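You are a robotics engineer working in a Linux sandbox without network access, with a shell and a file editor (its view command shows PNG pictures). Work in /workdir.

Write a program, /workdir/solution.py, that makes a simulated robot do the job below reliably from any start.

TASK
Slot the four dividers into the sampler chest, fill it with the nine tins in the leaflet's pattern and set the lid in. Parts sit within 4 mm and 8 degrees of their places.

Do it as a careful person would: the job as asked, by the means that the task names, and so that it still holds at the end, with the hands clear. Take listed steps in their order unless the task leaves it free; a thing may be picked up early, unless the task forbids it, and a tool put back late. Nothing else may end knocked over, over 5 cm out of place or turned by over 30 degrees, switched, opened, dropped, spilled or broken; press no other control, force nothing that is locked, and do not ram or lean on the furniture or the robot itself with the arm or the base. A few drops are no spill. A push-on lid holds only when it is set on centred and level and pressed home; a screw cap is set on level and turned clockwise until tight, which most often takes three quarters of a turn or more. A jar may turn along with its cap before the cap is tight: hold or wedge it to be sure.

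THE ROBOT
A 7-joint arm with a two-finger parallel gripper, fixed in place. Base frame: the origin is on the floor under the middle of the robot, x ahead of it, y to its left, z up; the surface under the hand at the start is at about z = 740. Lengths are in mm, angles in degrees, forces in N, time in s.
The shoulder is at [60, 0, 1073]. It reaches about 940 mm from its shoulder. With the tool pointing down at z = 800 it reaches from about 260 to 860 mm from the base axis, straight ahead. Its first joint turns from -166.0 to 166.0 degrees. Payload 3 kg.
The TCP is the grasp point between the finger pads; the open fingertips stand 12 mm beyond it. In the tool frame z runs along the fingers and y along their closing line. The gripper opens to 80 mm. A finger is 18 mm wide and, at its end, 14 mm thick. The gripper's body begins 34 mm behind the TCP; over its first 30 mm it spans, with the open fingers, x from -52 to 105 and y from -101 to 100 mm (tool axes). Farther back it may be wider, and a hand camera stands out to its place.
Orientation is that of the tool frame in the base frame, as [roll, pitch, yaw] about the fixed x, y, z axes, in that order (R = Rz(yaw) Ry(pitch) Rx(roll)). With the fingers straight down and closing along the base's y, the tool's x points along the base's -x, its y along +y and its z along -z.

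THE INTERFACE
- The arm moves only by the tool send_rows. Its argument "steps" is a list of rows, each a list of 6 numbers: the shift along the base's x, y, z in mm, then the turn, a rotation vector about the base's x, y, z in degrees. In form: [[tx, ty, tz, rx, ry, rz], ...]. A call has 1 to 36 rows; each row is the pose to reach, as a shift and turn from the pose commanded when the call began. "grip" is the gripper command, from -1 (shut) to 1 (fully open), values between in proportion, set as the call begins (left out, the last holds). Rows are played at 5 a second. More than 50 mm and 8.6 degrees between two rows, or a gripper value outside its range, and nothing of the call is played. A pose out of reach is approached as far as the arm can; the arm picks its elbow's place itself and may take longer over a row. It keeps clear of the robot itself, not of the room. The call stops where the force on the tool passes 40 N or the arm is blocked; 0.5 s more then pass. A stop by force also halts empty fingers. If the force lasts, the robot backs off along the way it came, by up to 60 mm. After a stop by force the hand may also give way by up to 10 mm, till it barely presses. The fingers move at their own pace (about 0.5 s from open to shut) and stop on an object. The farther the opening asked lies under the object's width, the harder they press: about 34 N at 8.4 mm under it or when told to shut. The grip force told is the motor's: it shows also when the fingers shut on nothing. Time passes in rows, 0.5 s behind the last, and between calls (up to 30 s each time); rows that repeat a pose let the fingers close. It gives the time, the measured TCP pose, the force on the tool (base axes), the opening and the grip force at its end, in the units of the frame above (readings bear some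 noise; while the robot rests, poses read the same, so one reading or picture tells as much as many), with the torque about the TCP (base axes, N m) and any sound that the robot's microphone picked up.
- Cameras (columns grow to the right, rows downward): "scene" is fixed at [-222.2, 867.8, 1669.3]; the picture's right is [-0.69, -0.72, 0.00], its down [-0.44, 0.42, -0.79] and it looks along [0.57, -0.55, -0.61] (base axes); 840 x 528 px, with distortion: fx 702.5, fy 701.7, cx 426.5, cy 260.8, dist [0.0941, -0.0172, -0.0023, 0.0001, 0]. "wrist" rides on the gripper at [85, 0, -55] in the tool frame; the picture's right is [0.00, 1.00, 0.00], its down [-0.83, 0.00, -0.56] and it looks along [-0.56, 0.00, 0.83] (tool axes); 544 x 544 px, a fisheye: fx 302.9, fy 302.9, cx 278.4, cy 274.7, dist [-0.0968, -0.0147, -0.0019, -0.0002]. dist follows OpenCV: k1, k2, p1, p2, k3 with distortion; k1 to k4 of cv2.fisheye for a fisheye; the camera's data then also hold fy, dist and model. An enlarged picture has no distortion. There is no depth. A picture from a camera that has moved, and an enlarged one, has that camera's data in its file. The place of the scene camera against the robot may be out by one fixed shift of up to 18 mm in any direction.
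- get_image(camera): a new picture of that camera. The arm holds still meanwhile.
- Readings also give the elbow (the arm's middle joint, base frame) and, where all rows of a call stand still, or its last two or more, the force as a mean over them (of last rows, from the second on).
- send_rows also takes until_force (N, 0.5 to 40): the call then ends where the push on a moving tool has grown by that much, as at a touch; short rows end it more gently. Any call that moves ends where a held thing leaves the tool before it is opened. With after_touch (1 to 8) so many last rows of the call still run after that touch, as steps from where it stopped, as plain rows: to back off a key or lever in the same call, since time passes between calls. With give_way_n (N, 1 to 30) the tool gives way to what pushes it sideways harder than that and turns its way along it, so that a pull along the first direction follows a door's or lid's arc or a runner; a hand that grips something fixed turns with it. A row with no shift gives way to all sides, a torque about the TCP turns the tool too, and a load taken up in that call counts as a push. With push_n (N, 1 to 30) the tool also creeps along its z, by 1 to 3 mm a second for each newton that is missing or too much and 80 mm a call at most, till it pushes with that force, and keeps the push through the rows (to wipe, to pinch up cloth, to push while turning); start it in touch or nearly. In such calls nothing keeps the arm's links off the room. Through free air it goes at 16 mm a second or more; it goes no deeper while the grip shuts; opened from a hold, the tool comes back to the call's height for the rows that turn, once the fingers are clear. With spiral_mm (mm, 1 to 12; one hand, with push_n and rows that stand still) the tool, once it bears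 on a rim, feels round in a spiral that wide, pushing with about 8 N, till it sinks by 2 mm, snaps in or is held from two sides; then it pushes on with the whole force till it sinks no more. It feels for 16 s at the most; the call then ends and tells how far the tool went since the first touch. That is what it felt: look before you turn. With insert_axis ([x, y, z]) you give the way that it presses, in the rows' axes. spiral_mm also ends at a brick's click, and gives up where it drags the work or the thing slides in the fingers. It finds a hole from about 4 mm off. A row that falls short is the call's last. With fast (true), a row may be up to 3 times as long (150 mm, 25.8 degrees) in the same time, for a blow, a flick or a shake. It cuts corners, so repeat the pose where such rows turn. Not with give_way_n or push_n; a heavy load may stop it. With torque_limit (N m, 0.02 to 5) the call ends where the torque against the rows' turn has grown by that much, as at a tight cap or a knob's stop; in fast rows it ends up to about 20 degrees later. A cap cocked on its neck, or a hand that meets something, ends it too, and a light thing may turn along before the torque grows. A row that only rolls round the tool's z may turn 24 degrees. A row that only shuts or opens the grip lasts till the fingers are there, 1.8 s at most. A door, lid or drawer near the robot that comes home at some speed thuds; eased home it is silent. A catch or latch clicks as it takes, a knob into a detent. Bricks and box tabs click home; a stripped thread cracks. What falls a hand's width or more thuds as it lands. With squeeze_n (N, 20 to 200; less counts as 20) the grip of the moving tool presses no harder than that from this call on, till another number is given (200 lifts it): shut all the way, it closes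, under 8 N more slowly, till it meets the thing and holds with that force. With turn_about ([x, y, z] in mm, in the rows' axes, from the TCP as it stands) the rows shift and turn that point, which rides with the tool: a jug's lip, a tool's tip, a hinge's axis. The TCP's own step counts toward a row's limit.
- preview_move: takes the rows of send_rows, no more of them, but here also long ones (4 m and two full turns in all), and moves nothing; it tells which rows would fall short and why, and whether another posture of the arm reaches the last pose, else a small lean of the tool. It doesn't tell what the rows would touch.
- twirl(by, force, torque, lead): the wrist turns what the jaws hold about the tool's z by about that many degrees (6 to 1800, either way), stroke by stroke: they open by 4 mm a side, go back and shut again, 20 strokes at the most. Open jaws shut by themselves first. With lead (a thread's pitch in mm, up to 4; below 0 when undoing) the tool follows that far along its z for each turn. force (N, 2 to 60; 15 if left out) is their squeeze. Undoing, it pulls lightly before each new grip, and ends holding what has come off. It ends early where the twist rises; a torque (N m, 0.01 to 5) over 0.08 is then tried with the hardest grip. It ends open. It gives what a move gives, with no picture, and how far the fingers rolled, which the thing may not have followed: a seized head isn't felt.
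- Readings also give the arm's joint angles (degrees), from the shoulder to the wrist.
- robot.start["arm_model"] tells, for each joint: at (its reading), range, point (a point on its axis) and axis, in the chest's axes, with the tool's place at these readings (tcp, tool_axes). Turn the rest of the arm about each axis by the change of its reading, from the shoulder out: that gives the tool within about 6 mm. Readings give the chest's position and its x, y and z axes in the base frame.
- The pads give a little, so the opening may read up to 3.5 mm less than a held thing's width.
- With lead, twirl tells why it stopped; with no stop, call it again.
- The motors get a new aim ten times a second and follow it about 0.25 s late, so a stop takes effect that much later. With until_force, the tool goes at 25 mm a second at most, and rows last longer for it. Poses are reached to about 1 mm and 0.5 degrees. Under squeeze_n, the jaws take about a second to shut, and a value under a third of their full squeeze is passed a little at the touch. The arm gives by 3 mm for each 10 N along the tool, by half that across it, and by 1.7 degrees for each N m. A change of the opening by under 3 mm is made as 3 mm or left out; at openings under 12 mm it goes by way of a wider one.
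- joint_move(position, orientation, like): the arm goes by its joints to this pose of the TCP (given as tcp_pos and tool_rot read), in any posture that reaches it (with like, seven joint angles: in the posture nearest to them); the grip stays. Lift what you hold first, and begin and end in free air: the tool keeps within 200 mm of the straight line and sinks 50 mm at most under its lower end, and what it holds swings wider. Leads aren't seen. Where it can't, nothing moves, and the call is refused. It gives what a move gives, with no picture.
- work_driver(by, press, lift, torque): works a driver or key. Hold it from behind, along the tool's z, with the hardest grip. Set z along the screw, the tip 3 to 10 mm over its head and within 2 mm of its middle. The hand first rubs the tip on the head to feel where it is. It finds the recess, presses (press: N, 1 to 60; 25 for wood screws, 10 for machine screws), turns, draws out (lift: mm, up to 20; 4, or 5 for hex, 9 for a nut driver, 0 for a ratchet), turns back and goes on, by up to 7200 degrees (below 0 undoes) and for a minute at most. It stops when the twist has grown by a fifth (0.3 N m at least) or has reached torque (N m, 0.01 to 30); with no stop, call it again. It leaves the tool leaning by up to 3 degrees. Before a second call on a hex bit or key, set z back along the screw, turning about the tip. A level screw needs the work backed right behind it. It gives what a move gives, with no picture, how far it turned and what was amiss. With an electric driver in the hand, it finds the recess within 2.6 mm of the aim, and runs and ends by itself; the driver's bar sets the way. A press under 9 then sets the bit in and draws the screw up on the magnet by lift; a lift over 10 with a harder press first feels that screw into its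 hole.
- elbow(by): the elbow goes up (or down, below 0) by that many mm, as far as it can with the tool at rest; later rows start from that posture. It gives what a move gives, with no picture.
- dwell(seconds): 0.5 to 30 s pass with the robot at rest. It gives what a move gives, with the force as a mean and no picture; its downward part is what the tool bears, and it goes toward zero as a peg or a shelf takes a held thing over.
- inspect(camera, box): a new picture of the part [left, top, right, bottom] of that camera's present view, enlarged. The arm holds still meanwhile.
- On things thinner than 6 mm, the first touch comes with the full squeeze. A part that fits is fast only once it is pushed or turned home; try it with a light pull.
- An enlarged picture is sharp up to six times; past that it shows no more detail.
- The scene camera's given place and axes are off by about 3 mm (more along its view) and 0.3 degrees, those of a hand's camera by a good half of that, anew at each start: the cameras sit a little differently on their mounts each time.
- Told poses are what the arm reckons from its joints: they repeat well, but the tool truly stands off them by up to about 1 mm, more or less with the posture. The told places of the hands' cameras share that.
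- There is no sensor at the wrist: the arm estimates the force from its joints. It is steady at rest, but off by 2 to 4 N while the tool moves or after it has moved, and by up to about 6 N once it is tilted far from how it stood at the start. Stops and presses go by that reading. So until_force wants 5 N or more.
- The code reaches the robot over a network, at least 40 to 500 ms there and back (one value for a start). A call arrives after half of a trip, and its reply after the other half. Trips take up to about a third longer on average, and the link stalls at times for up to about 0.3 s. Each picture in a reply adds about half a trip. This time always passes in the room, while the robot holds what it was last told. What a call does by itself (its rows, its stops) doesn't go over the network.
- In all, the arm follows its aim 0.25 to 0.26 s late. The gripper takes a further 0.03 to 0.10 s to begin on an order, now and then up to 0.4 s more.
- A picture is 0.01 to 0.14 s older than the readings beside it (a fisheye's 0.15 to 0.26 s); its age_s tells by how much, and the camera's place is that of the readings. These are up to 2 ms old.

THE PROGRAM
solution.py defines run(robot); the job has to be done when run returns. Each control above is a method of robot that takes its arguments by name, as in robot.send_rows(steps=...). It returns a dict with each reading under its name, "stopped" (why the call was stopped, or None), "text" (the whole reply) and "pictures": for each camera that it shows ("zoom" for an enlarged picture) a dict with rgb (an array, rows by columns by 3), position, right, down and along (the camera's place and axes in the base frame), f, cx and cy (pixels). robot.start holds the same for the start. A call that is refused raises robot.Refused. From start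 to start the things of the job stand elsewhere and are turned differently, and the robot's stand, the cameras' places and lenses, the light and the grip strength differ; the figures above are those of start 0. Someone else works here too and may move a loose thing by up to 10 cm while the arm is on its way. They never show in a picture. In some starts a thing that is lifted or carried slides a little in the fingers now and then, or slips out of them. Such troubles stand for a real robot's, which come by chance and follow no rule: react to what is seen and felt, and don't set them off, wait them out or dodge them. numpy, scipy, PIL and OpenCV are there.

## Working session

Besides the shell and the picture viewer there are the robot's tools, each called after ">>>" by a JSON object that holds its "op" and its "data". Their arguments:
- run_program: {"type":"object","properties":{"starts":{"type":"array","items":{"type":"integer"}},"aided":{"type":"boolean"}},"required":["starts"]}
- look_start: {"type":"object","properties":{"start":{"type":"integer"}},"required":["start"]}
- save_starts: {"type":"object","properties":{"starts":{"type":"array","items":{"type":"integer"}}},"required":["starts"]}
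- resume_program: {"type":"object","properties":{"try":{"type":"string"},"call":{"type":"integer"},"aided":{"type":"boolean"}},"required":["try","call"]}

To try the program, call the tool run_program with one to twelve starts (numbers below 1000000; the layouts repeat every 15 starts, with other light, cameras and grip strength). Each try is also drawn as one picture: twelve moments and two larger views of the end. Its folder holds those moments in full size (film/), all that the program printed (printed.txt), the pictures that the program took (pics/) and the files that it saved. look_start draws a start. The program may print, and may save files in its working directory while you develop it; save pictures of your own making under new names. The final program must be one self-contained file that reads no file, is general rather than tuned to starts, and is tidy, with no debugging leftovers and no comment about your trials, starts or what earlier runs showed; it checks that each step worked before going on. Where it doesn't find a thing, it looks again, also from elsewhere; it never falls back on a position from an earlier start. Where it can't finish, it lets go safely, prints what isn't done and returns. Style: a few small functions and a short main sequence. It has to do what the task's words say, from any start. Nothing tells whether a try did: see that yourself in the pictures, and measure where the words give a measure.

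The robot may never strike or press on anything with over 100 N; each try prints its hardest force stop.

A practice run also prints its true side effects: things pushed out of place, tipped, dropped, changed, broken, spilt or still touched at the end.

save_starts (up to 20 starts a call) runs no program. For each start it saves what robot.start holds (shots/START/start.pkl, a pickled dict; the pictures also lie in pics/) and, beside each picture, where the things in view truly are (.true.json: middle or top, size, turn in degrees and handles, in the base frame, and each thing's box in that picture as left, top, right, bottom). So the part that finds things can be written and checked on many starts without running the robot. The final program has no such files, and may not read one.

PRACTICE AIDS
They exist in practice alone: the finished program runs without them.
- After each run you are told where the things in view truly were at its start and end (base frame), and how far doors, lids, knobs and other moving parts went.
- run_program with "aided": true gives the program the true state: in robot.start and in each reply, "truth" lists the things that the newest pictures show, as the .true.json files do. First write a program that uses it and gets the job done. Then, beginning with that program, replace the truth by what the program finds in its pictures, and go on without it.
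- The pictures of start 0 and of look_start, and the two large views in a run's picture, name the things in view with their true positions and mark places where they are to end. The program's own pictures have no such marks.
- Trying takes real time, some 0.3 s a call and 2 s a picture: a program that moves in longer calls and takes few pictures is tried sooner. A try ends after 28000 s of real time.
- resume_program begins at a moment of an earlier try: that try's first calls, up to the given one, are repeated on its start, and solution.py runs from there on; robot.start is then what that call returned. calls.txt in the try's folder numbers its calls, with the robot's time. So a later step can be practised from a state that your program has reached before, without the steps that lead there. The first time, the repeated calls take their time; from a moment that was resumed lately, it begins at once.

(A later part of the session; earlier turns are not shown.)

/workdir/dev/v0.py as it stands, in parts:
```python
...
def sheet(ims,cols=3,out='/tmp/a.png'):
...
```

View /tmp/a.png

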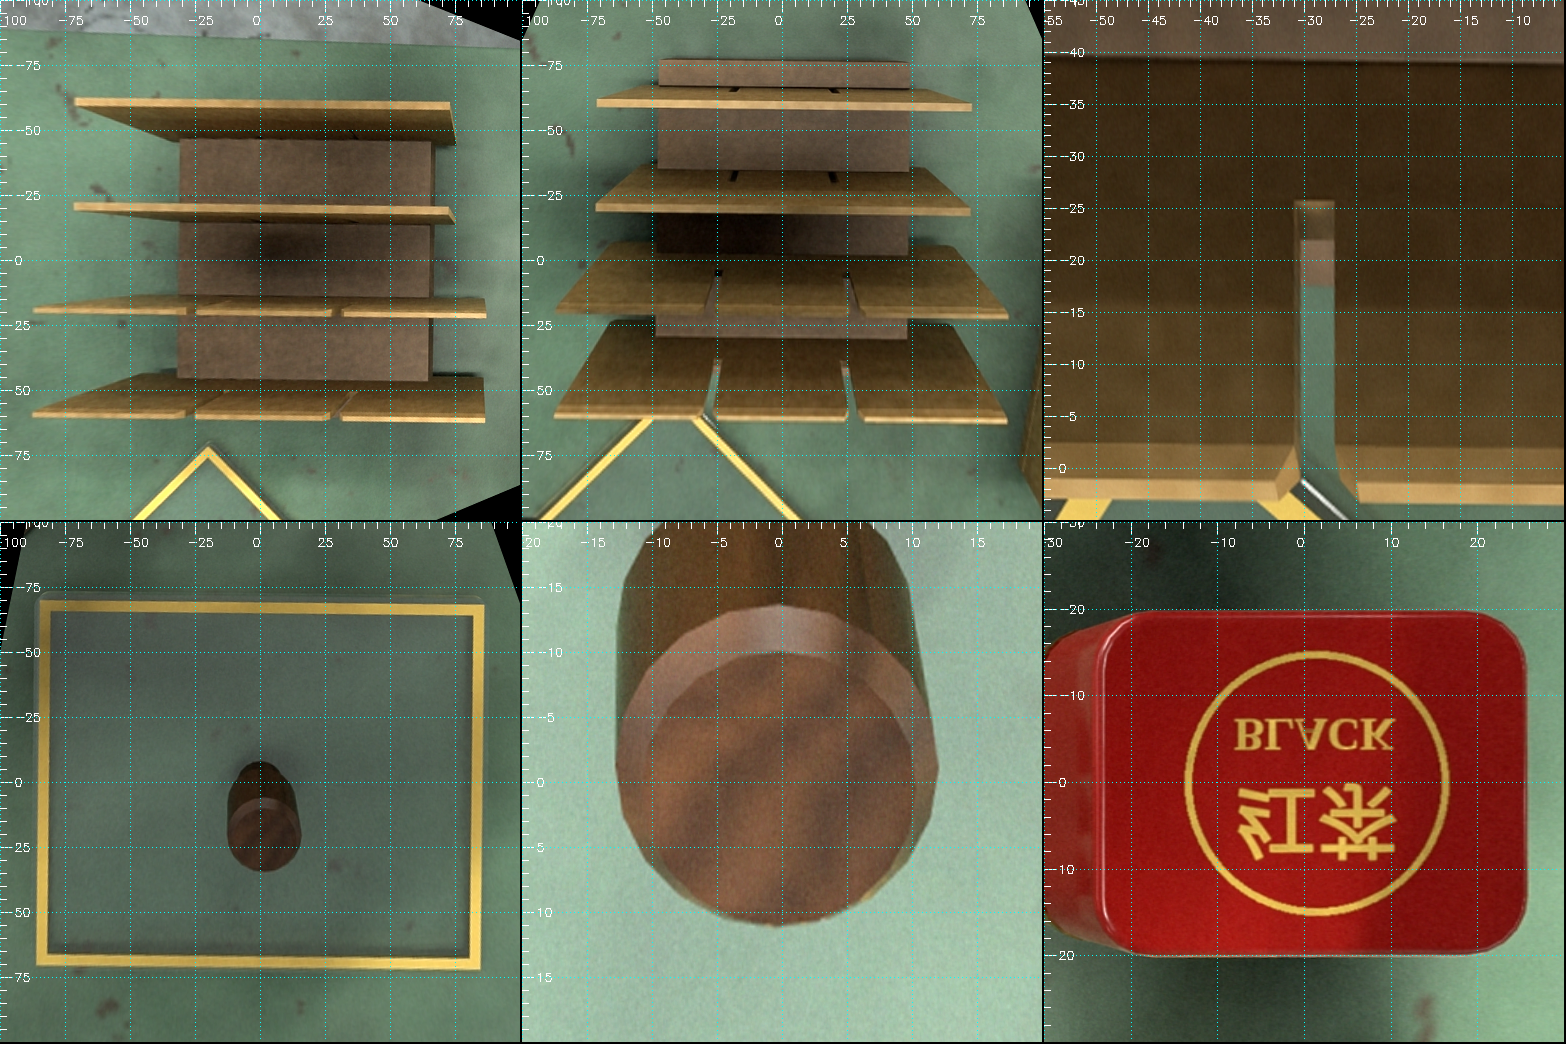

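```bash
cd /workdir/dev; cat > t3.py <<'E'
from v0 import *
import json
for i in range(15):
    s=pickle.load(open(f'../shots/{i}/start.pkl','rb')); p=s['pictures']['scene']
    c=p['position']+p['along']*(770-p['position'][2])/p['along'][2]
    az=np.degrees(np.arctan2(c[1],c[0]-60))
    th={}
    for cam in('scene','wrist'):
        for t in json.load(open(f'../shots/{i}/pics/000_{cam}.true.json'))['things']: th[tuple(t['centre'])]=t
    def pol(t): return (int(np.hypot(t['centre'][0]-60,t['centre'][1])), int(np.degrees(np.arctan2(t['centre'][1],t['centre'][0]-60))-az))
    T=[pol(t) for t in th.values() if 'tin' in t['name']]
    print(i,'c',int(np.hypot(c[0]-60,c[1])),int(az),'tins r',min(t[0] for t in T),sorted(t[0] for t in T)[-2:],'az',min(t[1] for t in T),max(t[1] for t in T),[(t['name'][:9],*pol(t)) for t in th.values() if 'tin' not in t['name'] and 'stand' not in t['name']])
s=pickle.load(open(f'../shots/0/start.pkl','rb')); p=s['pictures']['scene']
z=json.load(open('../runs/002_start0/pics/001_zoom.json'))
def ray(z,u,v): return np.array(z['along'])+np.array(z['right'])*(u-z['cx'])/z['f']+np.array(z['down'])*(v-z['cy'])/z['f']
o=np.array(z['position'])
def hit(d,ax,val): return (o+d*(val-o[ax])/d[ax]).round(1)
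a=hit(ray(z,313,508),2,742);b=hit(ray(z,686,322),2,742); print(a,b,hit(ray(z,160,165),1,a[1]),hit(ray(z,570,18),1,b[1]))
c=hit(ray(z,710,273),2,740); print('carton',c,hit(ray(z,707,157),1,c[1]))
E
python3 t3.py
```

```text
0 c 558 6 tins r 392 [699, 714] az -35 0 [('sampler c', 566, 13), ('long divi', 642, 35), ('short div', 587, 40), ('long divi', 671, 32), ('short div', 614, 37), ('chest lid', 814, 28)]
1 c 664 53 tins r 518 [768, 856] az -28 6 [('sampler c', 777, 0), ('long divi', 714, 25), ('short div', 641, 27), ('long divi', 751, 23), ('short div', 677, 26), ('chest lid', 864, 14)]
2 c 505 62 tins r 394 [649, 688] az -44 3 [('sampler c', 704, -2), ('long divi', 659, 25), ('short div', 600, 30), ('long divi', 689, 23), ('short div', 630, 27), ('chest lid', 850, 13)]
3 c 565 54 tins r 451 [747, 811] az -36 10 [('sampler c', 591, -1), ('long divi', 618, 27), ('short div', 538, 28), ('long divi', 657, 26), ('short div', 577, 27), ('chest lid', 777, 17)]
4 c 550 56 tins r 453 [758, 787] az -41 13 [('sampler c', 601, 0), ('long divi', 661, 30), ('short div', 596, 35), ('long divi', 695, 29), ('short div', 628, 32), ('chest lid', 784, 18)]
5 c 591 33 tins r 376 [721, 778] az -30 11 [('sampler c', 604, 8), ('long divi', 545, 44), ('short div', 471, 47), ('long divi', 582, 42), ('short div', 507, 45), ('chest lid', 779, 30)]
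6 c 679 -48 tins r 466 [750, 871] az -25 28 [('sampler c', 662, 12), ('long divi', 689, 37), ('short div', 610, 37), ('long divi', 730, 36), ('short div', 650, 37), ('chest lid', 843, 28)]
7 c 514 53 tins r 449 [749, 762] az -46 6 [('sampler c', 581, 0), ('long divi', 624, 23), ('short div', 545, 23), ('long divi', 664, 22), ('short div', 584, 23), ('chest lid', 786, 13)]
8 c 701 55 tins r 492 [781, 830] az -39 10 [('sampler c', 705, -1), ('long divi', 694, 26), ('short div', 624, 30), ('long divi', 729, 25), ('short div', 659, 28), ('chest lid', 868, 17)]
9 c 594 62 tins r 444 [710, 723] az -39 10 [('sampler c', 686, 5), ('long divi', 568, 25), ('short div', 513, 31), ('long divi', 598, 22), ('short div', 541, 28), ('chest lid', 843, 22)]
10 c 632 50 tins r 476 [767, 821] az -37 1 [('sampler c', 666, 3), ('long divi', 665, 30), ('short div', 586, 31), ('long divi', 705, 30), ('short div', 625, 30), ('chest lid', 816, 18)]
11 c 655 49 tins r 467 [789, 793] az -29 5 [('sampler c', 670, 12), ('long divi', 716, 34), ('short div', 655, 38), ('long divi', 748, 32), ('short div', 685, 36), ('chest lid', 823, 24)]
12 c 524 46 tins r 489 [736, 764] az -38 13 [('sampler c', 675, 3), ('long divi', 566, 28), ('short div', 489, 30), ('long divi', 605, 27), ('short div', 527, 29), ('chest lid', 784, 23)]
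13 c 562 59 tins r 407 [652, 670] az -40 34 [('sampler c', 440, 9), ('long divi', 657, 35), ('short div', 609, 41), ('long divi', 684, 33), ('short div', 632, 38), ('chest lid', 807, 29)]
14 c 595 57 tins r 465 [752, 755] az -46 10 [('sampler c', 715, 0), ('long divi', 686, 28), ('short div', 616, 32), ('long divi', 722, 27), ('short div', 650, 30), ('chest lid', 810, 17)]
[872.4 320.2 742. ] [ 870.3 -102.8  742. ] [1022.6  320.2 1005.9] [1023.  -102.8 1005.4]
carton [ 924.2 -184.7  740. ] [ 926.3 -184.7  869.4]
```

```bash
cd /workdir; cat > dev/base2.py <<'E'
import numpy as np, cv2, pickle
from scipy.spatial.transform import Rotation as Rot
LOG=[]
FLIP=np.diag([-1.,1,-1])
AXIS=np.array([60.,0])
def pose(x=0,y=0,z=0,yaw=0,pitch=0,roll=0):
    T=np.eye(4); T[:3,:3]=Rot.from_euler('ZYX',[yaw,pitch,roll],degrees=True).as_matrix(); T[:3,3]=x,y,z; return T
def apply(T,P): return np.asarray(P,float)@T[:3,:3].T+T[:3,3]
def wrap(a,lo=-180): return (a-lo)%360+lo
def polar(T):
    d=T[:2,3]-AXIS; az=np.degrees(np.arctan2(d[1],d[0])); yaw,pitch,roll=Rot.from_matrix(T[:3,:3]).as_euler('ZYX',degrees=True)
    return np.array([np.hypot(*d),az,T[2,3],wrap(yaw-az,-135),pitch,roll])
def unpolar(r,az,z,tw=0,pitch=0,roll=0):
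    return pose(60+r*np.cos(np.radians(az)),r*np.sin(np.radians(az)),z,az+tw,pitch,roll)
class Arm:
    def __init__(s,robot):
        s.robot=robot; s.take(robot.start); s.aim=s.T.copy(); s.lens=robot.start['pictures']['wrist']
    def take(s,r):
        s.r=r; s.T=np.eye(4); s.T[:3,3]=r['tcp_pos']; s.T[:3,:3]=Rot.from_euler('xyz',r['tool_rot'],degrees=True).as_matrix()@FLIP; return r
    def play(s,poses,**kw):
        for i in range(0,len(poses),36):
            part=poses[i:i+36]
            rows=[[*map(float,P[:3,3]-s.aim[:3,3]),*map(float,Rot.from_matrix(P[:3,:3]@s.aim[:3,:3].T).as_rotvec(degrees=True))] for P in part]
            r=s.take(s.robot.send_rows(steps=rows,**kw)); s.aim=part[-1]
            print('go',s.aim[:3,3].round(1),'err',(s.T-s.aim)[:3,3].round(1),Rot.from_matrix(s.T[:3,:3]@s.aim[:3,:3].T).as_rotvec(degrees=True).round(2),'F',r['wrist_force'],'gap',r['finger_gap'],r['gripper_force'],'t',r['time'],r['stopped'] or '',[(k,v) for k,v in r.items() if k not in KNOWN])
            if r['stopped']: s.aim=s.T.copy(); break
        return r
    def go(s,T,step=40,hold=0,**kw):
        a,b=polar(s.aim),polar(T); d=b-a
        n=int(np.ceil(max(1e-3,np.linalg.norm([d[0],np.radians(d[1])*max(a[0],b[0]),d[2]])/step,np.linalg.norm([d[1]+d[3],d[4],d[5]])/8)))
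        return s.play([unpolar(*(a+d*k/n)) for k in range(1,n+1)]+[T]*hold,**kw)
    def grip(s,gap,**kw): return s.play([s.aim],grip=gap/40-1,**kw)
    def fish(s,pts):
        c=s.lens
        C=np.array([[0,1,0],[.827,0,.5621],[.5621,0,-.827]])
        q=(apply(np.linalg.inv(s.T),np.atleast_2d(pts))-[-85,0,55])@C.T
        r=np.hypot(q[:,0],q[:,1]); t=np.arctan2(r,q[:,2]); k=c['dist']
        td=t*(1+k[0]*t**2+k[1]*t**4+k[2]*t**6+k[3]*t**8)
        return q[:,:2]*(c['f']*td/r)[:,None]+[c['cx'],c['cy']]
    def zoom(s,pts,tag):
        uv=s.fish(pts); box=np.clip(np.r_[uv.min(0),uv.max(0)],0,544)
        r=s.robot.inspect(camera='wrist',box=[int(b) for b in box])
        z=r['pictures']['zoom']; LOG.append((tag,s.T,r.get('truth'),z,s.r['finger_gap'])); return z
    def full(s,tag,cam='wrist'):
        r=s.robot.get_image(camera=cam); LOG.append((tag,s.T,r.get('truth'),r['pictures'][cam],s.r['finger_gap'])); return r
KNOWN=['stopped', 'text', 'time', 'tcp_pos', 'tool_rot', 'wrist_force', 'torque', 'finger_gap', 'gripper_force', 'joint angles', 'elbow', "joints allow a turn about the tool's z of", 'chest position', 'chest axes', 'pictures','truth']
def save(): pickle.dump(LOG,open('log.pkl','wb'))
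def rect(T,a,b,z): return apply(T,[[i*a/2,j*b/2,z] for i in(-1,0,1) for j in(-1,0,1)])
E
cat dev/base2.py > solution.py; cat >> solution.py <<'E'
import builtins
def run(robot):
    global print
    print=lambda *a:None
    a=Arm(robot); p=robot.start['pictures']['scene']
    c=p['position']+p['along']*(770-p['position'][2])/p['along'][2]
    az=polar(pose(*c))[1]
    for d in(-30,0,30):
        a.go(unpolar(600,az+d,1170),hold=1); a.full('survey')
    a.full('scene','scene')
    builtins.print(a.r['joint angles'],a.r['stopped'])
    save()
E
```

```text
(no output)
```

>>> {"op": "run_program", "data": {"starts": [16,17,18,21,23,24,26,28], "aided": true}}

```text
start 16: the program ran to its end; ended at 11 s after 7 calls; force stops 0; side effects: none; picture: runs/004_start16/film.png
truly, at the start (base frame, mm): sampler chest middle [535.0, 615.0, 776.0], turned -149.0 degrees; long divider middle [204.0, 700.0, 774.0], turned -35.0 degrees; short divider middle [159.0, 634.0, 774.0], turned -35.0 degrees; long divider middle [227.0, 732.0, 774.0], turned -35.0 degrees; short divider middle [181.0, 667.0, 774.0], turned -35.0 degrees; sampler tin middle [709.0, 370.0, 769.0], turned -23.0 degrees; sampler tin middle [628.0, 315.0, 769.0], turned -134.0 degrees; sampler tin middle [605.0, 435.0, 769.0], turned 95.0 degrees; sampler tin middle [662.0, 479.0, 769.0], turned 131.0 degrees; sampler tin middle [484.0, 299.0, 769.0], turned 20.0 degrees; sampler tin middle [757.0, 496.0, 769.0], turned -52.0 degrees; sampler tin middle [411.0, 403.0, 769.0], turned -140.0 degrees; sampler tin middle [566.0, 230.0, 769.0], turned 174.0 degrees; sampler tin middle [364.0, 530.0, 769.0], turned 20.0 degrees; chest lid middle [380.0, 803.0, 755.0], turned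 179.0 degrees
truly, at the end (base frame, mm): sampler chest middle [535.0, 615.0, 776.0], turned -149.0 degrees; long divider middle [204.0, 700.0, 774.0], turned -35.0 degrees; short divider middle [159.0, 634.0, 774.0], turned -35.0 degrees; long divider middle [227.0, 732.0, 774.0], turned -35.0 degrees; short divider middle [181.0, 667.0, 774.0], turned -35.0 degrees; sampler tin middle [709.0, 370.0, 769.0], turned -23.0 degrees; sampler tin middle [628.0, 315.0, 769.0], turned -134.0 degrees; sampler tin middle [605.0, 435.0, 769.0], turned 95.0 degrees; sampler tin middle [662.0, 479.0, 769.0], turned 131.0 degrees; sampler tin middle [484.0, 299.0, 769.0], turned 20.0 degrees; sampler tin middle [757.0, 496.0, 769.0], turned -52.0 degrees; sampler tin middle [411.0, 403.0, 769.0], turned -140.0 degrees; sampler tin middle [566.0, 230.0, 769.0], turned 174.0 degrees; sampler tin middle [364.0, 530.0, 769.0], turned 20.0 degrees; chest lid middle [380.0, 803.0, 755.0], turned 179.0 degrees; divider stand middle [193.0, 683.0, 751.0], turned -35.0 degrees
[51.7, 8.1, 31.6, 95.0, -4.3, 78.3, 2.8] None

start 17: the program ran to its end; ended at 9 s after 7 calls; force stops 0; side effects: none; picture: runs/004_start17/film.png
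truly, at the start (base frame, mm): sampler chest middle [408.0, 613.0, 776.0], turned -171.0 degrees; long divider middle [81.0, 659.0, 774.0], turned -43.0 degrees; short divider middle [26.0, 600.0, 774.0], turned -43.0 degrees; long divider middle [108.0, 688.0, 774.0], turned -43.0 degrees; short divider middle [54.0, 630.0, 774.0], turned -43.0 degrees; sampler tin middle [453.0, 274.0, 769.0], turned 6.0 degrees; sampler tin middle [266.0, 474.0, 769.0], turned -119.0 degrees; sampler tin middle [455.0, 413.0, 769.0], turned 172.0 degrees; sampler tin middle [672.0, 218.0, 769.0], turned 176.0 degrees; sampler tin middle [360.0, 256.0, 769.0], turned -116.0 degrees; sampler tin middle [550.0, 164.0, 769.0], turned -176.0 degrees; sampler tin middle [582.0, 317.0, 769.0], turned -61.0 degrees; sampler tin middle [566.0, 467.0, 769.0], turned -40.0 degrees; sampler tin middle [316.0, 356.0, 769.0], turned -139.0 degrees; chest lid middle [261.0, 826.0, 755.0], turned 132.0 degrees; divider stand middle [67.0, 644.0, 751.0], turned -43.0 degrees
truly, at the end (base frame, mm): sampler chest middle [408.0, 613.0, 776.0], turned -171.0 degrees; long divider middle [81.0, 659.0, 774.0], turned -43.0 degrees; short divider middle [26.0, 600.0, 774.0], turned -43.0 degrees; long divider middle [108.0, 688.0, 774.0], turned -43.0 degrees; short divider middle [54.0, 630.0, 774.0], turned -43.0 degrees; sampler tin middle [453.0, 274.0, 769.0], turned 6.0 degrees; sampler tin middle [266.0, 474.0, 769.0], turned -119.0 degrees; sampler tin middle [455.0, 413.0, 769.0], turned 172.0 degrees; sampler tin middle [672.0, 218.0, 769.0], turned 176.0 degrees; sampler tin middle [360.0, 256.0, 769.0], turned -116.0 degrees; sampler tin middle [550.0, 164.0, 769.0], turned -176.0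 degrees; sampler tin middle [582.0, 317.0, 769.0], turned -61.0 degrees; sampler tin middle [566.0, 467.0, 769.0], turned -40.0 degrees; sampler tin middle [316.0, 356.0, 769.0], turned -139.0 degrees; chest lid middle [261.0, 826.0, 755.0], turned 132.0 degrees; divider stand middle [67.0, 644.0, 751.0], turned -43.0 degrees
[78.1, 7.1, 16.5, 95.3, -2.2, 78.0, 1.6] None

start 18: the program ran to its end; ended at 13 s after 7 calls; force stops 0; side effects: none; picture: runs/004_start18/film.png
truly, at the start (base frame, mm): sampler chest middle [417.0, 472.0, 776.0], turned -45.0 degrees; long divider middle [146.0, 612.0, 774.0], turned -16.0 degrees; short divider middle [124.0, 535.0, 774.0], turned -16.0 degrees; long divider middle [157.0, 651.0, 774.0], turned -16.0 degrees; short divider middle [135.0, 573.0, 774.0], turned -16.0 degrees; sampler tin middle [792.0, 351.0, 769.0], turned 69.0 degrees; sampler tin middle [644.0, 466.0, 769.0], turned 137.0 degrees; sampler tin middle [536.0, 281.0, 769.0], turned -41.0 degrees; sampler tin middle [687.0, 275.0, 769.0], turned 81.0 degrees; sampler tin middle [485.0, 330.0, 769.0], turned 34.0 degrees; sampler tin middle [488.0, 144.0, 769.0], turned 95.0 degrees; sampler tin middle [550.0, 385.0, 769.0], turned -94.0 degrees; sampler tin middle [267.0, 454.0, 769.0], turned 130.0 degrees; sampler tin middle [523.0, 563.0, 769.0], turned -107.0 degrees; chest lid middle [293.0, 742.0, 755.0], turned 141.0 degrees; divider stand middle [140.0, 593.0, 751.0], turned -16.0 degrees
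truly, at the end (base frame, mm): sampler chest middle [417.0, 472.0, 776.0], turned -45.0 degrees; long divider middle [146.0, 612.0, 774.0], turned -16.0 degrees; short divider middle [124.0, 535.0, 774.0], turned -16.0 degrees; long divider middle [157.0, 651.0, 774.0], turned -16.0 degrees; short divider middle [135.0, 573.0, 774.0], turned -16.0 degrees; sampler tin middle [792.0, 351.0, 769.0], turned 69.0 degrees; sampler tin middle [644.0, 466.0, 769.0], turned 137.0 degrees; sampler tin middle [536.0, 281.0, 769.0], turned -41.0 degrees; sampler tin middle [687.0, 275.0, 769.0], turned 81.0 degrees; sampler tin middle [485.0, 330.0, 769.0], turned 34.0 degrees; sampler tin middle [488.0, 144.0, 769.0], turned 95.0 degrees; sampler tin middle [550.0, 385.0, 769.0], turned -94.0 degrees; sampler tin middle [267.0, 454.0, 769.0], turned 130.0 degrees; sampler tin middle [523.0, 563.0, 769.0], turned -107.0 degrees; chest lid middle [293.0, 742.0, 755.0], turned 141.0 degrees; divider stand middle [140.0, 593.0, 751.0], turned -16.0 degrees
[69.6, 7.0, 18.7, 95.5, -2.4, 77.7, 1.9] None

start 21: the program ran to its end; ended at 9 s after 7 calls; force stops 0; side effects: none; picture: runs/004_start21/film.png
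truly, at the start (base frame, mm): sampler chest middle [601.0, -383.0, 776.0], turned 123.0 degrees; long divider middle [737.0, -133.0, 774.0], turned -106.0 degrees; short divider middle [661.0, -110.0, 774.0], turned -106.0 degrees; long divider middle [776.0, -144.0, 774.0], turned -106.0 degrees; short divider middle [699.0, -122.0, 774.0], turned -106.0 degrees; sampler tin middle [474.0, -243.0, 769.0], turned -163.0 degrees; sampler tin middle [577.0, -181.0, 769.0], turned -117.0 degrees; sampler tin middle [402.0, -318.0, 769.0], turned -36.0 degrees; sampler tin middle [218.0, -546.0, 769.0], turned 96.0 degrees; sampler tin middle [605.0, -680.0, 769.0], turned 156.0 degrees; sampler tin middle [321.0, -470.0, 769.0], turned 16.0 degrees; sampler tin middle [410.0, -426.0, 769.0], turned -135.0 degrees; sampler tin middle [299.0, -582.0, 769.0], turned -165.0 degrees; sampler tin middle [448.0, -643.0, 769.0], turned -42.0 degrees; chest lid middle [856.0, -280.0, 755.0], turned -44.0 degrees
truly, at the end (base frame, mm): sampler chest middle [601.0, -383.0, 776.0], turned 123.0 degrees; long divider middle [737.0, -133.0, 774.0], turned -106.0 degrees; short divider middle [661.0, -110.0, 774.0], turned -106.0 degrees; long divider middle [776.0, -144.0, 774.0], turned -106.0 degrees; short divider middle [699.0, -122.0, 774.0], turned -106.0 degrees; sampler tin middle [474.0, -243.0, 769.0], turned -163.0 degrees; sampler tin middle [577.0, -181.0, 769.0], turned -117.0 degrees; sampler tin middle [402.0, -318.0, 769.0], turned -36.0 degrees; sampler tin middle [218.0, -546.0, 769.0], turned 96.0 degrees; sampler tin middle [605.0, -680.0, 769.0], turned 156.0 degrees; sampler tin middle [321.0, -470.0, 769.0], turned 16.0 degrees; sampler tin middle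 [410.0, -426.0, 769.0], turned -135.0 degrees; sampler tin middle [299.0, -582.0, 769.0], turned -165.0 degrees; sampler tin middle [448.0, -643.0, 769.0], turned -42.0 degrees; chest lid middle [856.0, -280.0, 755.0], turned -44.0 degrees; divider stand middle [718.0, -127.0, 751.0], turned -106.0 degrees
[-27.7, 6.9, 17.8, 95.6, -1.9, 77.5, 1.4] None

start 23: the program ran to its end; ended at 8 s after 7 calls; force stops 0; side effects: none; picture: runs/004_start23/film.png
truly, at the start (base frame, mm): sampler chest middle [476.0, 570.0, 776.0], turned 177.0 degrees; long divider middle [151.0, 689.0, 774.0], turned -35.0 degrees; short divider middle [105.0, 623.0, 774.0], turned -35.0 degrees; long divider middle [174.0, 721.0, 774.0], turned -35.0 degrees; short divider middle [128.0, 656.0, 774.0], turned -35.0 degrees; sampler tin middle [282.0, 498.0, 769.0], turned 173.0 degrees; sampler tin middle [625.0, 413.0, 769.0], turned 137.0 degrees; sampler tin middle [531.0, 336.0, 769.0], turned 113.0 degrees; sampler tin middle [608.0, 283.0, 769.0], turned 129.0 degrees; sampler tin middle [676.0, 340.0, 769.0], turned 13.0 degrees; sampler tin middle [721.0, 417.0, 769.0], turned -85.0 degrees; sampler tin middle [602.0, 162.0, 769.0], turned 9.0 degrees; sampler tin middle [831.0, 310.0, 769.0], turned 168.0 degrees; sampler tin middle [431.0, 324.0, 769.0], turned 164.0 degrees; chest lid middle [307.0, 833.0, 755.0], turned 72.0 degrees
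truly, at the end (base frame, mm): sampler chest middle [476.0, 570.0, 776.0], turned 177.0 degrees; long divider middle [151.0, 689.0, 774.0], turned -35.0 degrees; short divider middle [105.0, 623.0, 774.0], turned -35.0 degrees; long divider middle [174.0, 721.0, 774.0], turned -35.0 degrees; short divider middle [128.0, 656.0, 774.0], turned -35.0 degrees; sampler tin middle [282.0, 498.0, 769.0], turned 173.0 degrees; sampler tin middle [625.0, 413.0, 769.0], turned 137.0 degrees; sampler tin middle [531.0, 336.0, 769.0], turned 113.0 degrees; sampler tin middle [608.0, 283.0, 769.0], turned 129.0 degrees; sampler tin middle [676.0, 340.0, 769.0], turned 13.0 degrees; sampler tin middle [721.0, 417.0, 769.0], turned -85.0 degrees; sampler tin middle [602.0, 162.0, 769.0], turned 9.0 degrees; sampler tin middle [831.0, 310.0, 769.0], turned 168.0 degrees; sampler tin middle [431.0, 324.0, 769.0], turned 164.0 degrees; chest lid middle [307.0, 833.0, 755.0], turned 72.0 degrees; divider stand middle [140.0, 672.0, 751.0], turned -35.0 degrees
[48.5, 8.1, 35.2, 95.4, -4.9, 78.0, 3.6] None

start 24: the program ran to its end; ended at 8 s after 7 calls; force stops 0; side effects: none; picture: runs/004_start24/film.png
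truly, at the start (base frame, mm): sampler chest middle [322.0, 634.0, 776.0], turned 143.0 degrees; long divider middle [86.0, 568.0, 774.0], turned -47.0 degrees; short divider middle [28.0, 513.0, 774.0], turned -47.0 degrees; long divider middle [115.0, 596.0, 774.0], turned -47.0 degrees; short divider middle [57.0, 541.0, 774.0], turned -47.0 degrees; sampler tin middle [220.0, 513.0, 769.0], turned 30.0 degrees; sampler tin middle [444.0, 370.0, 769.0], turned -133.0 degrees; sampler tin middle [409.0, 482.0, 769.0], turned -103.0 degrees; sampler tin middle [598.0, 367.0, 769.0], turned 26.0 degrees; sampler tin middle [712.0, 283.0, 769.0], turned -129.0 degrees; sampler tin middle [526.0, 553.0, 769.0], turned -17.0 degrees; sampler tin middle [350.0, 378.0, 769.0], turned -57.0 degrees; sampler tin middle [599.0, 218.0, 769.0], turned 96.0 degrees; sampler tin middle [458.0, 199.0, 769.0], turned -112.0 degrees; chest lid middle [147.0, 839.0, 755.0], turned 37.0 degrees
truly, at the end (base frame, mm): sampler chest middle [322.0, 634.0, 776.0], turned 143.0 degrees; long divider middle [86.0, 568.0, 774.0], turned -47.0 degrees; short divider middle [28.0, 513.0, 774.0], turned -47.0 degrees; long divider middle [115.0, 596.0, 774.0], turned -47.0 degrees; short divider middle [57.0, 541.0, 774.0], turned -47.0 degrees; sampler tin middle [220.0, 513.0, 769.0], turned 30.0 degrees; sampler tin middle [444.0, 370.0, 769.0], turned -133.0 degrees; sampler tin middle [409.0, 482.0, 769.0], turned -103.0 degrees; sampler tin middle [598.0, 367.0, 769.0], turned 26.0 degrees; sampler tin middle [712.0, 283.0, 769.0], turned -129.0 degrees; sampler tin middle [526.0, 553.0, 769.0], turned -17.0 degrees; sampler tin middle [350.0, 378.0, 769.0], turned -57.0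 degrees; sampler tin middle [599.0, 218.0, 769.0], turned 96.0 degrees; sampler tin middle [458.0, 199.0, 769.0], turned -112.0 degrees; chest lid middle [147.0, 839.0, 755.0], turned 37.0 degrees; divider stand middle [71.0, 554.0, 751.0], turned -47.0 degrees
[61.2, 7.6, 26.0, 95.2, -3.6, 78.2, 2.5] None

start 26: the program ran to its end; ended at 8 s after 7 calls; force stops 0; side effects: none; picture: runs/004_start26/film.png
truly, at the start (base frame, mm): sampler chest middle [372.0, 593.0, 776.0], turned -145.0 degrees; long divider middle [131.0, 713.0, 774.0], turned -44.0 degrees; short divider middle [76.0, 655.0, 774.0], turned -44.0 degrees; long divider middle [159.0, 742.0, 774.0], turned -44.0 degrees; short divider middle [103.0, 684.0, 774.0], turned -44.0 degrees; sampler tin middle [560.0, 611.0, 769.0], turned -45.0 degrees; sampler tin middle [335.0, 395.0, 769.0], turned -105.0 degrees; sampler tin middle [408.0, 312.0, 769.0], turned -5.0 degrees; sampler tin middle [692.0, 279.0, 769.0], turned 49.0 degrees; sampler tin middle [805.0, 274.0, 769.0], turned -143.0 degrees; sampler tin middle [461.0, 382.0, 769.0], turned 17.0 degrees; sampler tin middle [682.0, 421.0, 769.0], turned -29.0 degrees; sampler tin middle [511.0, 268.0, 769.0], turned 152.0 degrees; sampler tin middle [513.0, 510.0, 769.0], turned 180.0 degrees; chest lid middle [278.0, 794.0, 755.0], turned -51.0 degrees
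truly, at the end (base frame, mm): sampler chest middle [372.0, 593.0, 776.0], turned -145.0 degrees; long divider middle [131.0, 713.0, 774.0], turned -44.0 degrees; short divider middle [76.0, 655.0, 774.0], turned -44.0 degrees; long divider middle [159.0, 742.0, 774.0], turned -44.0 degrees; short divider middle [103.0, 684.0, 774.0], turned -44.0 degrees; sampler tin middle [560.0, 611.0, 769.0], turned -45.0 degrees; sampler tin middle [335.0, 395.0, 769.0], turned -105.0 degrees; sampler tin middle [408.0, 312.0, 769.0], turned -5.0 degrees; sampler tin middle [692.0, 279.0, 769.0], turned 49.0 degrees; sampler tin middle [805.0, 274.0, 769.0], turned -143.0 degrees; sampler tin middle [461.0, 382.0, 769.0], turned 17.0 degrees; sampler tin middle [682.0, 421.0, 769.0], turned -29.0 degrees; sampler tin middle [511.0, 268.0, 769.0], turned 152.0 degrees; sampler tin middle [513.0, 510.0, 769.0], turned 180.0 degrees; chest lid middle [278.0, 794.0, 755.0], turned -51.0 degrees; divider stand middle [117.0, 698.0, 751.0], turned -44.0 degrees
[69.9, 7.0, 12.5, 95.3, -1.6, 78.0, 1.1] None

start 28: the program ran to its end; ended at 7 s after 7 calls; force stops 0; side effects: none; picture: runs/004_start28/film.png
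truly, at the start (base frame, mm): sampler chest middle [220.0, 410.0, 776.0], turned -118.0 degrees; long divider middle [2.0, 655.0, 774.0], turned -45.0 degrees; short divider middle [-54.0, 599.0, 774.0], turned -45.0 degrees; long divider middle [31.0, 684.0, 774.0], turned -45.0 degrees; short divider middle [-26.0, 627.0, 774.0], turned -45.0 degrees; sampler tin middle [663.0, 294.0, 769.0], turned -33.0 degrees; sampler tin middle [24.0, 497.0, 769.0], turned 47.0 degrees; sampler tin middle [293.0, 573.0, 769.0], turned -108.0 degrees; sampler tin middle [460.0, 136.0, 769.0], turned 89.0 degrees; sampler tin middle [551.0, 431.0, 769.0], turned 140.0 degrees; sampler tin middle [369.0, 265.0, 769.0], turned -129.0 degrees; sampler tin middle [591.0, 214.0, 769.0], turned 178.0 degrees; sampler tin middle [432.0, 338.0, 769.0], turned 176.0 degrees; sampler tin middle [438.0, 476.0, 769.0], turned -64.0 degrees; chest lid middle [79.0, 806.0, 755.0], turned 133.0 degrees
truly, at the end (base frame, mm): sampler chest middle [220.0, 410.0, 776.0], turned -118.0 degrees; long divider middle [2.0, 655.0, 774.0], turned -45.0 degrees; short divider middle [-54.0, 599.0, 774.0], turned -45.0 degrees; long divider middle [31.0, 684.0, 774.0], turned -45.0 degrees; short divider middle [-26.0, 627.0, 774.0], turned -45.0 degrees; sampler tin middle [24.0, 497.0, 769.0], turned 47.0 degrees; sampler tin middle [293.0, 573.0, 769.0], turned -108.0 degrees; sampler tin middle [460.0, 136.0, 769.0], turned 89.0 degrees; sampler tin middle [551.0, 431.0, 769.0], turned 140.0 degrees; sampler tin middle [369.0, 265.0, 769.0], turned -129.0 degrees; sampler tin middle [591.0, 214.0, 769.0], turned 178.0 degrees; sampler tin middle [432.0, 338.0, 769.0], turned 176.0 degrees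; sampler tin middle [438.0, 476.0, 769.0], turned -64.0 degrees; chest lid middle [79.0, 806.0, 755.0], turned 133.0 degrees; divider stand middle [-12.0, 641.0, 751.0], turned -45.0 degrees
[65.2, 7.8, 29.5, 95.2, -3.7, 78.2, 2.4] None
```

```bash
cd /workdir/dev; python3 -c "
from v0 import *
import glob
ims=[]
for f in sorted(glob.glob('../runs/004*/log.pkl'))[:6:2]+['../runs/004_start21/log.pkl']:
    L=pickle.load(open(f,'rb')); ims+=[l[3]['rgb'][40:470] for l in L[:3]]
sheet(ims)
"
```

```text
(no output)
```

View /tmp/a.png

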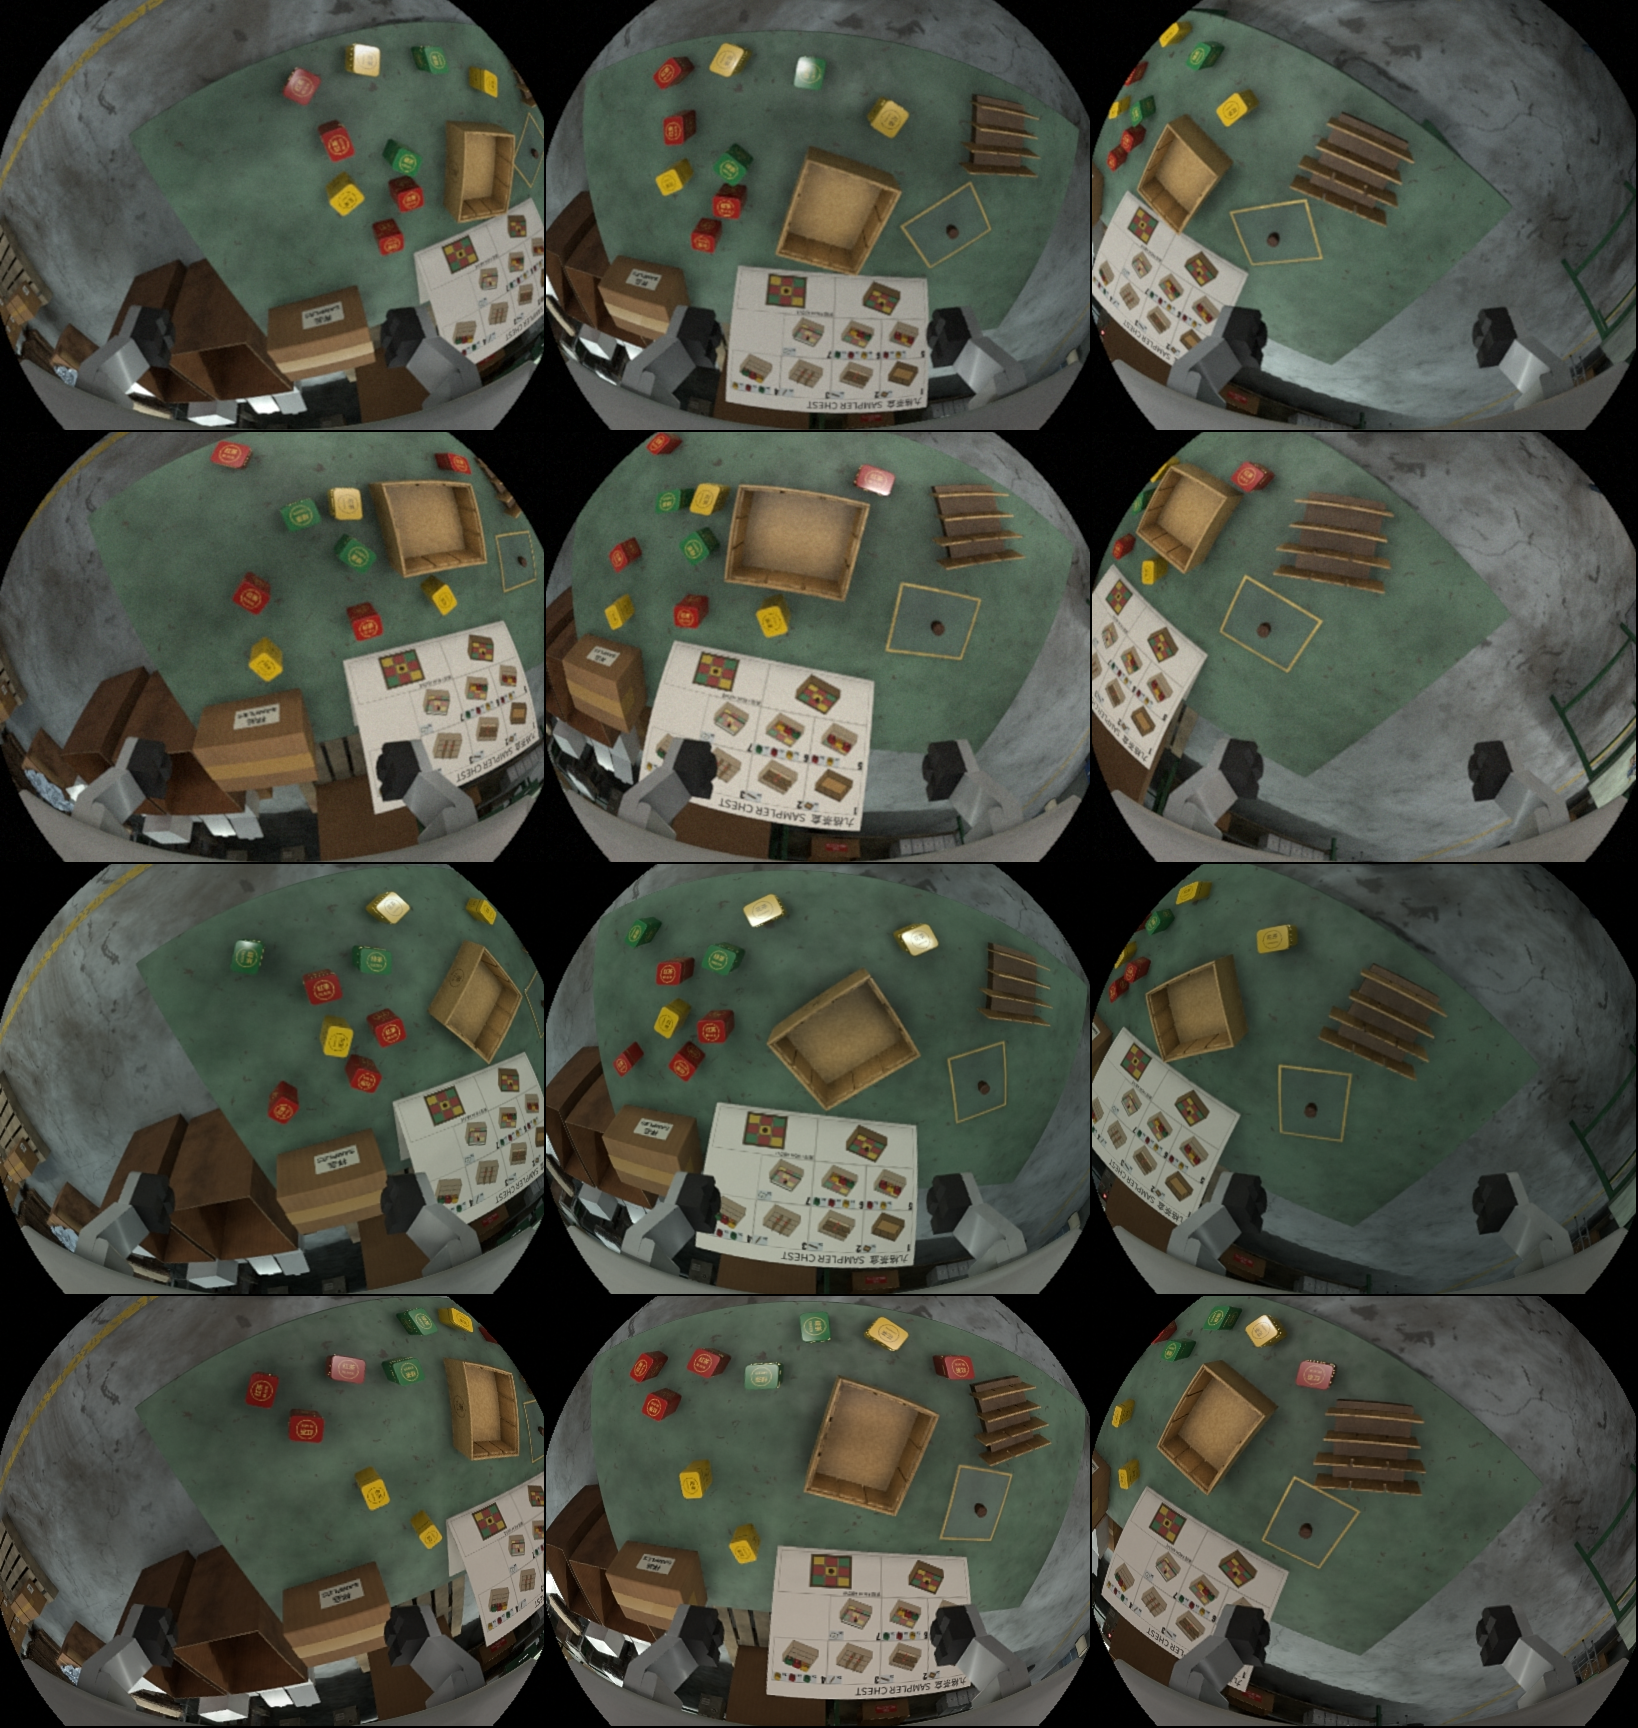

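```bash
cd /workdir; cat dev/base2.py > solution.py; cat >> solution.py <<'E'
def up(T,h): T=T.copy(); T[2,3]+=h; return T
def best(Ts): return min(Ts,key=lambda T:abs(polar(T)[3]))
def run(robot):
    a=Arm(robot)
    C=pose(589.3,198.6,740,-81.85); R=pose(517,431,740,-91.4)
    jobs=[(20.3,pose(0,23.25,0),173),(60.6,pose(0,-23.25,0),173),(-20.3,pose(28.25,0,0,90),143),(-60.5,pose(-28.25,0,0,90),143)]
    for y,S,L in jobs:
        print('DIVIDER',y)
        G=best([R@pose(0,y,58,k) for k in(0,180)])
        a.go(up(G,110),grip=24/40-1); a.go(up(G,40),hold=1); a.zoom(rect(G,L+20,30,0),'pre')
        a.go(G,step=10,until_force=10); a.grip(0); a.full('held0'); a.zoom(rect(G@pose(-50),85,14,2),'held0')
        a.go(up(G,20),step=10); a.go(up(G,90))
        P=best([C@S@pose(0,0,56,k) for k in(0,180)])
        a.go(up(P,90)); a.go(up(P,76),hold=1); a.full('held1'); a.zoom(rect(a.T@pose(-50),85,14,2),'held1'); a.zoom(rect(C,200,170,72),'chest')
        a.go(up(P,50),step=3,until_force=10); a.go(up(P,20),step=4,until_force=10); a.go(up(P,-3),step=3,until_force=8)
        a.grip(20); a.go(up(P,80),hold=1); a.zoom(rect(C,200,170,72),'after')
    tins=[t for t in robot.start['truth'] if 'tin' in t['name']]
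    for k,t in enumerate(tins):
        print('TIN',k)
        T=pose(*t['centre'][:2],740,t['yaw']); q=90*(k%2)
        G=best([T@pose(0,0,60,j+q) for j in(0,180)])
        a.go(up(G,110),grip=1); a.go(up(G,55),hold=1); a.zoom(rect(T,80,80,50),'tin')
        a.go(G,step=10,until_force=10); a.grip(0); a.zoom(rect(T,60,60,58),'tinheld0')
        a.go(up(G,100))
        P=best([C@pose((k%3-1)*56.5,(k//3-1)*46.5,66,j+q) for j in(0,180)])
        a.go(up(P,94)); a.go(up(P,74),hold=1); a.zoom(rect(a.T,60,60,-2),'tinheld1'); a.full('tinheld1')
        a.go(up(P,20),step=4,until_force=10); a.grip((50 if q else 40)+8); a.go(up(P,80),hold=1); a.zoom(rect(C,200,170,72),'after')
    T=pose(725.1,471.2,740,-46.3)
    G=T@pose(0,0,26,90); a.go(up(a.aim,30)); a.go(up(G,120),grip=0.2); a.go(G,step=15,until_force=10); a.grip(0); a.full('lid0'); a.go(up(G,140)); 
    P=best([C@pose(0,0,66+26,j) for j in(90,270)]); a.go(up(P,70)); a.go(up(P,30),hold=1); a.full('lid1'); a.go(up(P,-3),step=2,until_force=8); a.grip(50); a.go(up(P,80),hold=1);a.zoom(rect(C,200,170,72),'after')
    save()
E
```

```text
(no output)
```

>>> {"op": "run_program", "data": {"starts": [0], "aided": true}}

```text
start 0: the program ran to its end; ended at 339 s after 228 calls; force stops 0; side effects: none; picture: runs/005_start0/film.png
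truly, at the start (base frame, mm): sampler chest middle [590.0, 199.0, 776.0], turned -82.0 degrees; long divider middle [537.0, 431.0, 774.0], turned -92.0 degrees; short divider middle [457.0, 433.0, 774.0], turned -92.0 degrees; long divider middle [577.0, 429.0, 774.0], turned -92.0 degrees; short divider middle [497.0, 432.0, 774.0], turned -92.0 degrees; sampler tin middle [768.0, 95.0, 769.0], turned -6.0 degrees; sampler tin middle [451.0, -35.0, 769.0], turned 129.0 degrees; sampler tin middle [576.0, -282.0, 769.0], turned -25.0 degrees; sampler tin middle [581.0, -112.0, 769.0], turned -23.0 degrees; sampler tin middle [657.0, -43.0, 769.0], turned -166.0 degrees; sampler tin middle [552.0, -198.0, 769.0], turned -74.0 degrees; sampler tin middle [688.0, -268.0, 769.0], turned -114.0 degrees; sampler tin middle [565.0, 37.0, 769.0], turned -142.0 degrees; sampler tin middle [749.0, -122.0, 769.0], turned -150.0 degrees; chest lid middle [725.0, 471.0, 755.0], turned -47.0 degrees
truly, at the end (base frame, mm): sampler chest middle [590.0, 198.0, 776.0], turned -82.0 degrees; long divider middle [613.0, 202.0, 771.0], turned -82.0 degrees; short divider middle [586.0, 226.0, 771.0], turned -172.0 degrees; long divider middle [567.0, 195.0, 771.0], turned -82.0 degrees; short divider middle [594.0, 170.0, 771.0], turned -172.0 degrees; sampler tin middle [537.0, 247.0, 774.0], turned 98.0 degrees; sampler tin middle [544.0, 192.0, 774.0], turned 99.0 degrees; sampler tin middle [552.0, 136.0, 774.0], turned 98.0 degrees; sampler tin middle [581.0, 254.0, 774.0], turned -82.0 degrees; sampler tin middle [589.0, 196.0, 774.0], turned -82.0 degrees; sampler tin middle [598.0, 143.0, 774.0], turned -82.0 degrees; sampler tin middle [628.0, 261.0, 774.0], turned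 -82.0 degrees; sampler tin middle [635.0, 204.0, 774.0], turned -82.0 degrees; sampler tin middle [644.0, 149.0, 774.0], turned -82.0 degrees; chest lid middle [725.0, 471.0, 755.0], turned -47.0 degrees; divider stand middle [517.0, 431.0, 751.0], turned -91.0 degrees
 1.8] gap 80.0 0.2 t 295.1  []
go [ 749. -122.  855.] err [ 0.2 -0.8 -0.2] [-0.09 -0.05 -0.1 ] F [0.0, -2.1, 1.4] gap 80.0 0.1 t 296.7  []
go [ 749. -122.  800.] err [0.  0.1 0.3] [-0.04 -0.14 -0.1 ] F [1.6, -1.7, 0.9] gap 80.0 0.1 t 300.1  []
go [ 749. -122.  800.] err [-0.2  0.   0.3] [ 0.05 -0.09 -0.1 ] F [1.5, -1.8, 0.9] gap 39.1 33.6 t 302.0  [('mean force', [1.59, -1.82, 0.8])]
go [ 749. -122.  900.] err [-0.8 -0.5 -0.6] [-0.  -0.  -0.1] F [0.9, -1.6, 0.5] gap 39.1 33.1 t 303.7  []
go [643.3 149.3 900. ] err [-0.2  0.2  0.5] [ 0.01 -0.1  -0.35] F [1.2, -2.0, -0.5] gap 39.1 33.1 t 306.3  []
go [643.3 149.3 880. ] err [0.2 0.  0.4] [ 0.11 -0.08  0.15] F [-0.3, -1.7, 0.1] gap 39.1 33.1 t 307.5  []
go [643.3 149.3 826. ] err [ 0.6 -0.6  0. ] [ 0.11 -0.08  0.15] F [-0.6, -2.0, 1.4] gap 39.1 33.7 t 311.8  []
go [643.3 149.3 826. ] err [ 0.6 -0.6  0.2] [ 0.11 -0.08  0.15] F [-0.6, -2.2, 1.7] gap 48.3 0.0 t 313.0  [('mean force', [-0.71, -2.12, 1.64])]
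go [643.3 149.3 886. ] err [-0.5  0.1  0.6] [ 0.11 -0.08  0.15] F [1.1, -1.4, 0.0] gap 48.3 0.1 t 314.4  []
go [643.3 149.3 916. ] err [-0.5  0.   0.4] [ 0.11 -0.08  0.15] F [0.5, -0.7, -0.2] gap 48.3 0.1 t 315.8  []
go [725.1 471.2 886. ] err [ -1.6 -11.6   1.3] [-0.07 -0.07  1.4 ] F [2.5, -1.4, 0.5] gap 48.3 0.0 t 318.8  [('out of reach, approached as far as the arm can', 'row 10 (row 10: the arm is stretched; short by 11.0 mm and 2.0 degrees)')]
go [725.1 471.2 766. ] err [ -3.7 -12.6  31.1] [-0.   -0.28  1.5 ] F [1.9, -1.4, 1.7] gap 48.3 0.1 t 323.4  [('out of reach, approached as far as the arm can', 'row 7 (row 7: the arm is stretched; short by 15.0 mm and 0.0 degrees)')]
go [725.1 471.2 766. ] err [ -3.6 -12.7  31.1] [-0.   -0.28  1.5 ] F [1.9, -1.1, 1.6] gap 0.0 26.4 t 324.6  [('mean force', [1.82, -1.31, 1.66])]
go [725.1 471.2 906. ] err [ -3.4 -12.7  30.9] [ 0.07 -0.35  1.5 ] F [1.2, -0.9, 0.7] gap 0.0 26.7 t 326.6  []
go [589.3 198.6 902. ] err [ -4.2 -13.3  31.3] [ 0.24 -0.27  1.65] F [0.5, -1.4, 1.1] gap 0.0 26.3 t 329.5  []
go [589.3 198.6 862. ] err [ -3.3 -12.9  31.1] [ 0.13 -0.18  1.75] F [1.6, -1.5, 0.6] gap 0.0 26.5 t 330.6  []
go [589.3 198.6 829. ] err [ -3.  -12.6  31.5] [ 0.13 -0.18  1.75] F [0.5, -0.3, 1.8] gap 0.0 26.2 t 335.2  []
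go [589.3 198.6 829. ] err [ -3.  -12.6  31.5] [ 0.13 -0.18  1.75] F [0.5, -0.3, 1.7] gap 49.9 0.0 t 336.4  [('mean force', [0.57, -0.29, 1.68])]
go [589.3 198.6 912. ] err [ -3.4 -13.1  31.8] [ 0.13 -0.18  1.75] F [-0.4, -0.9, 1.2] gap 49.9 0.1 t 337.9  []
```

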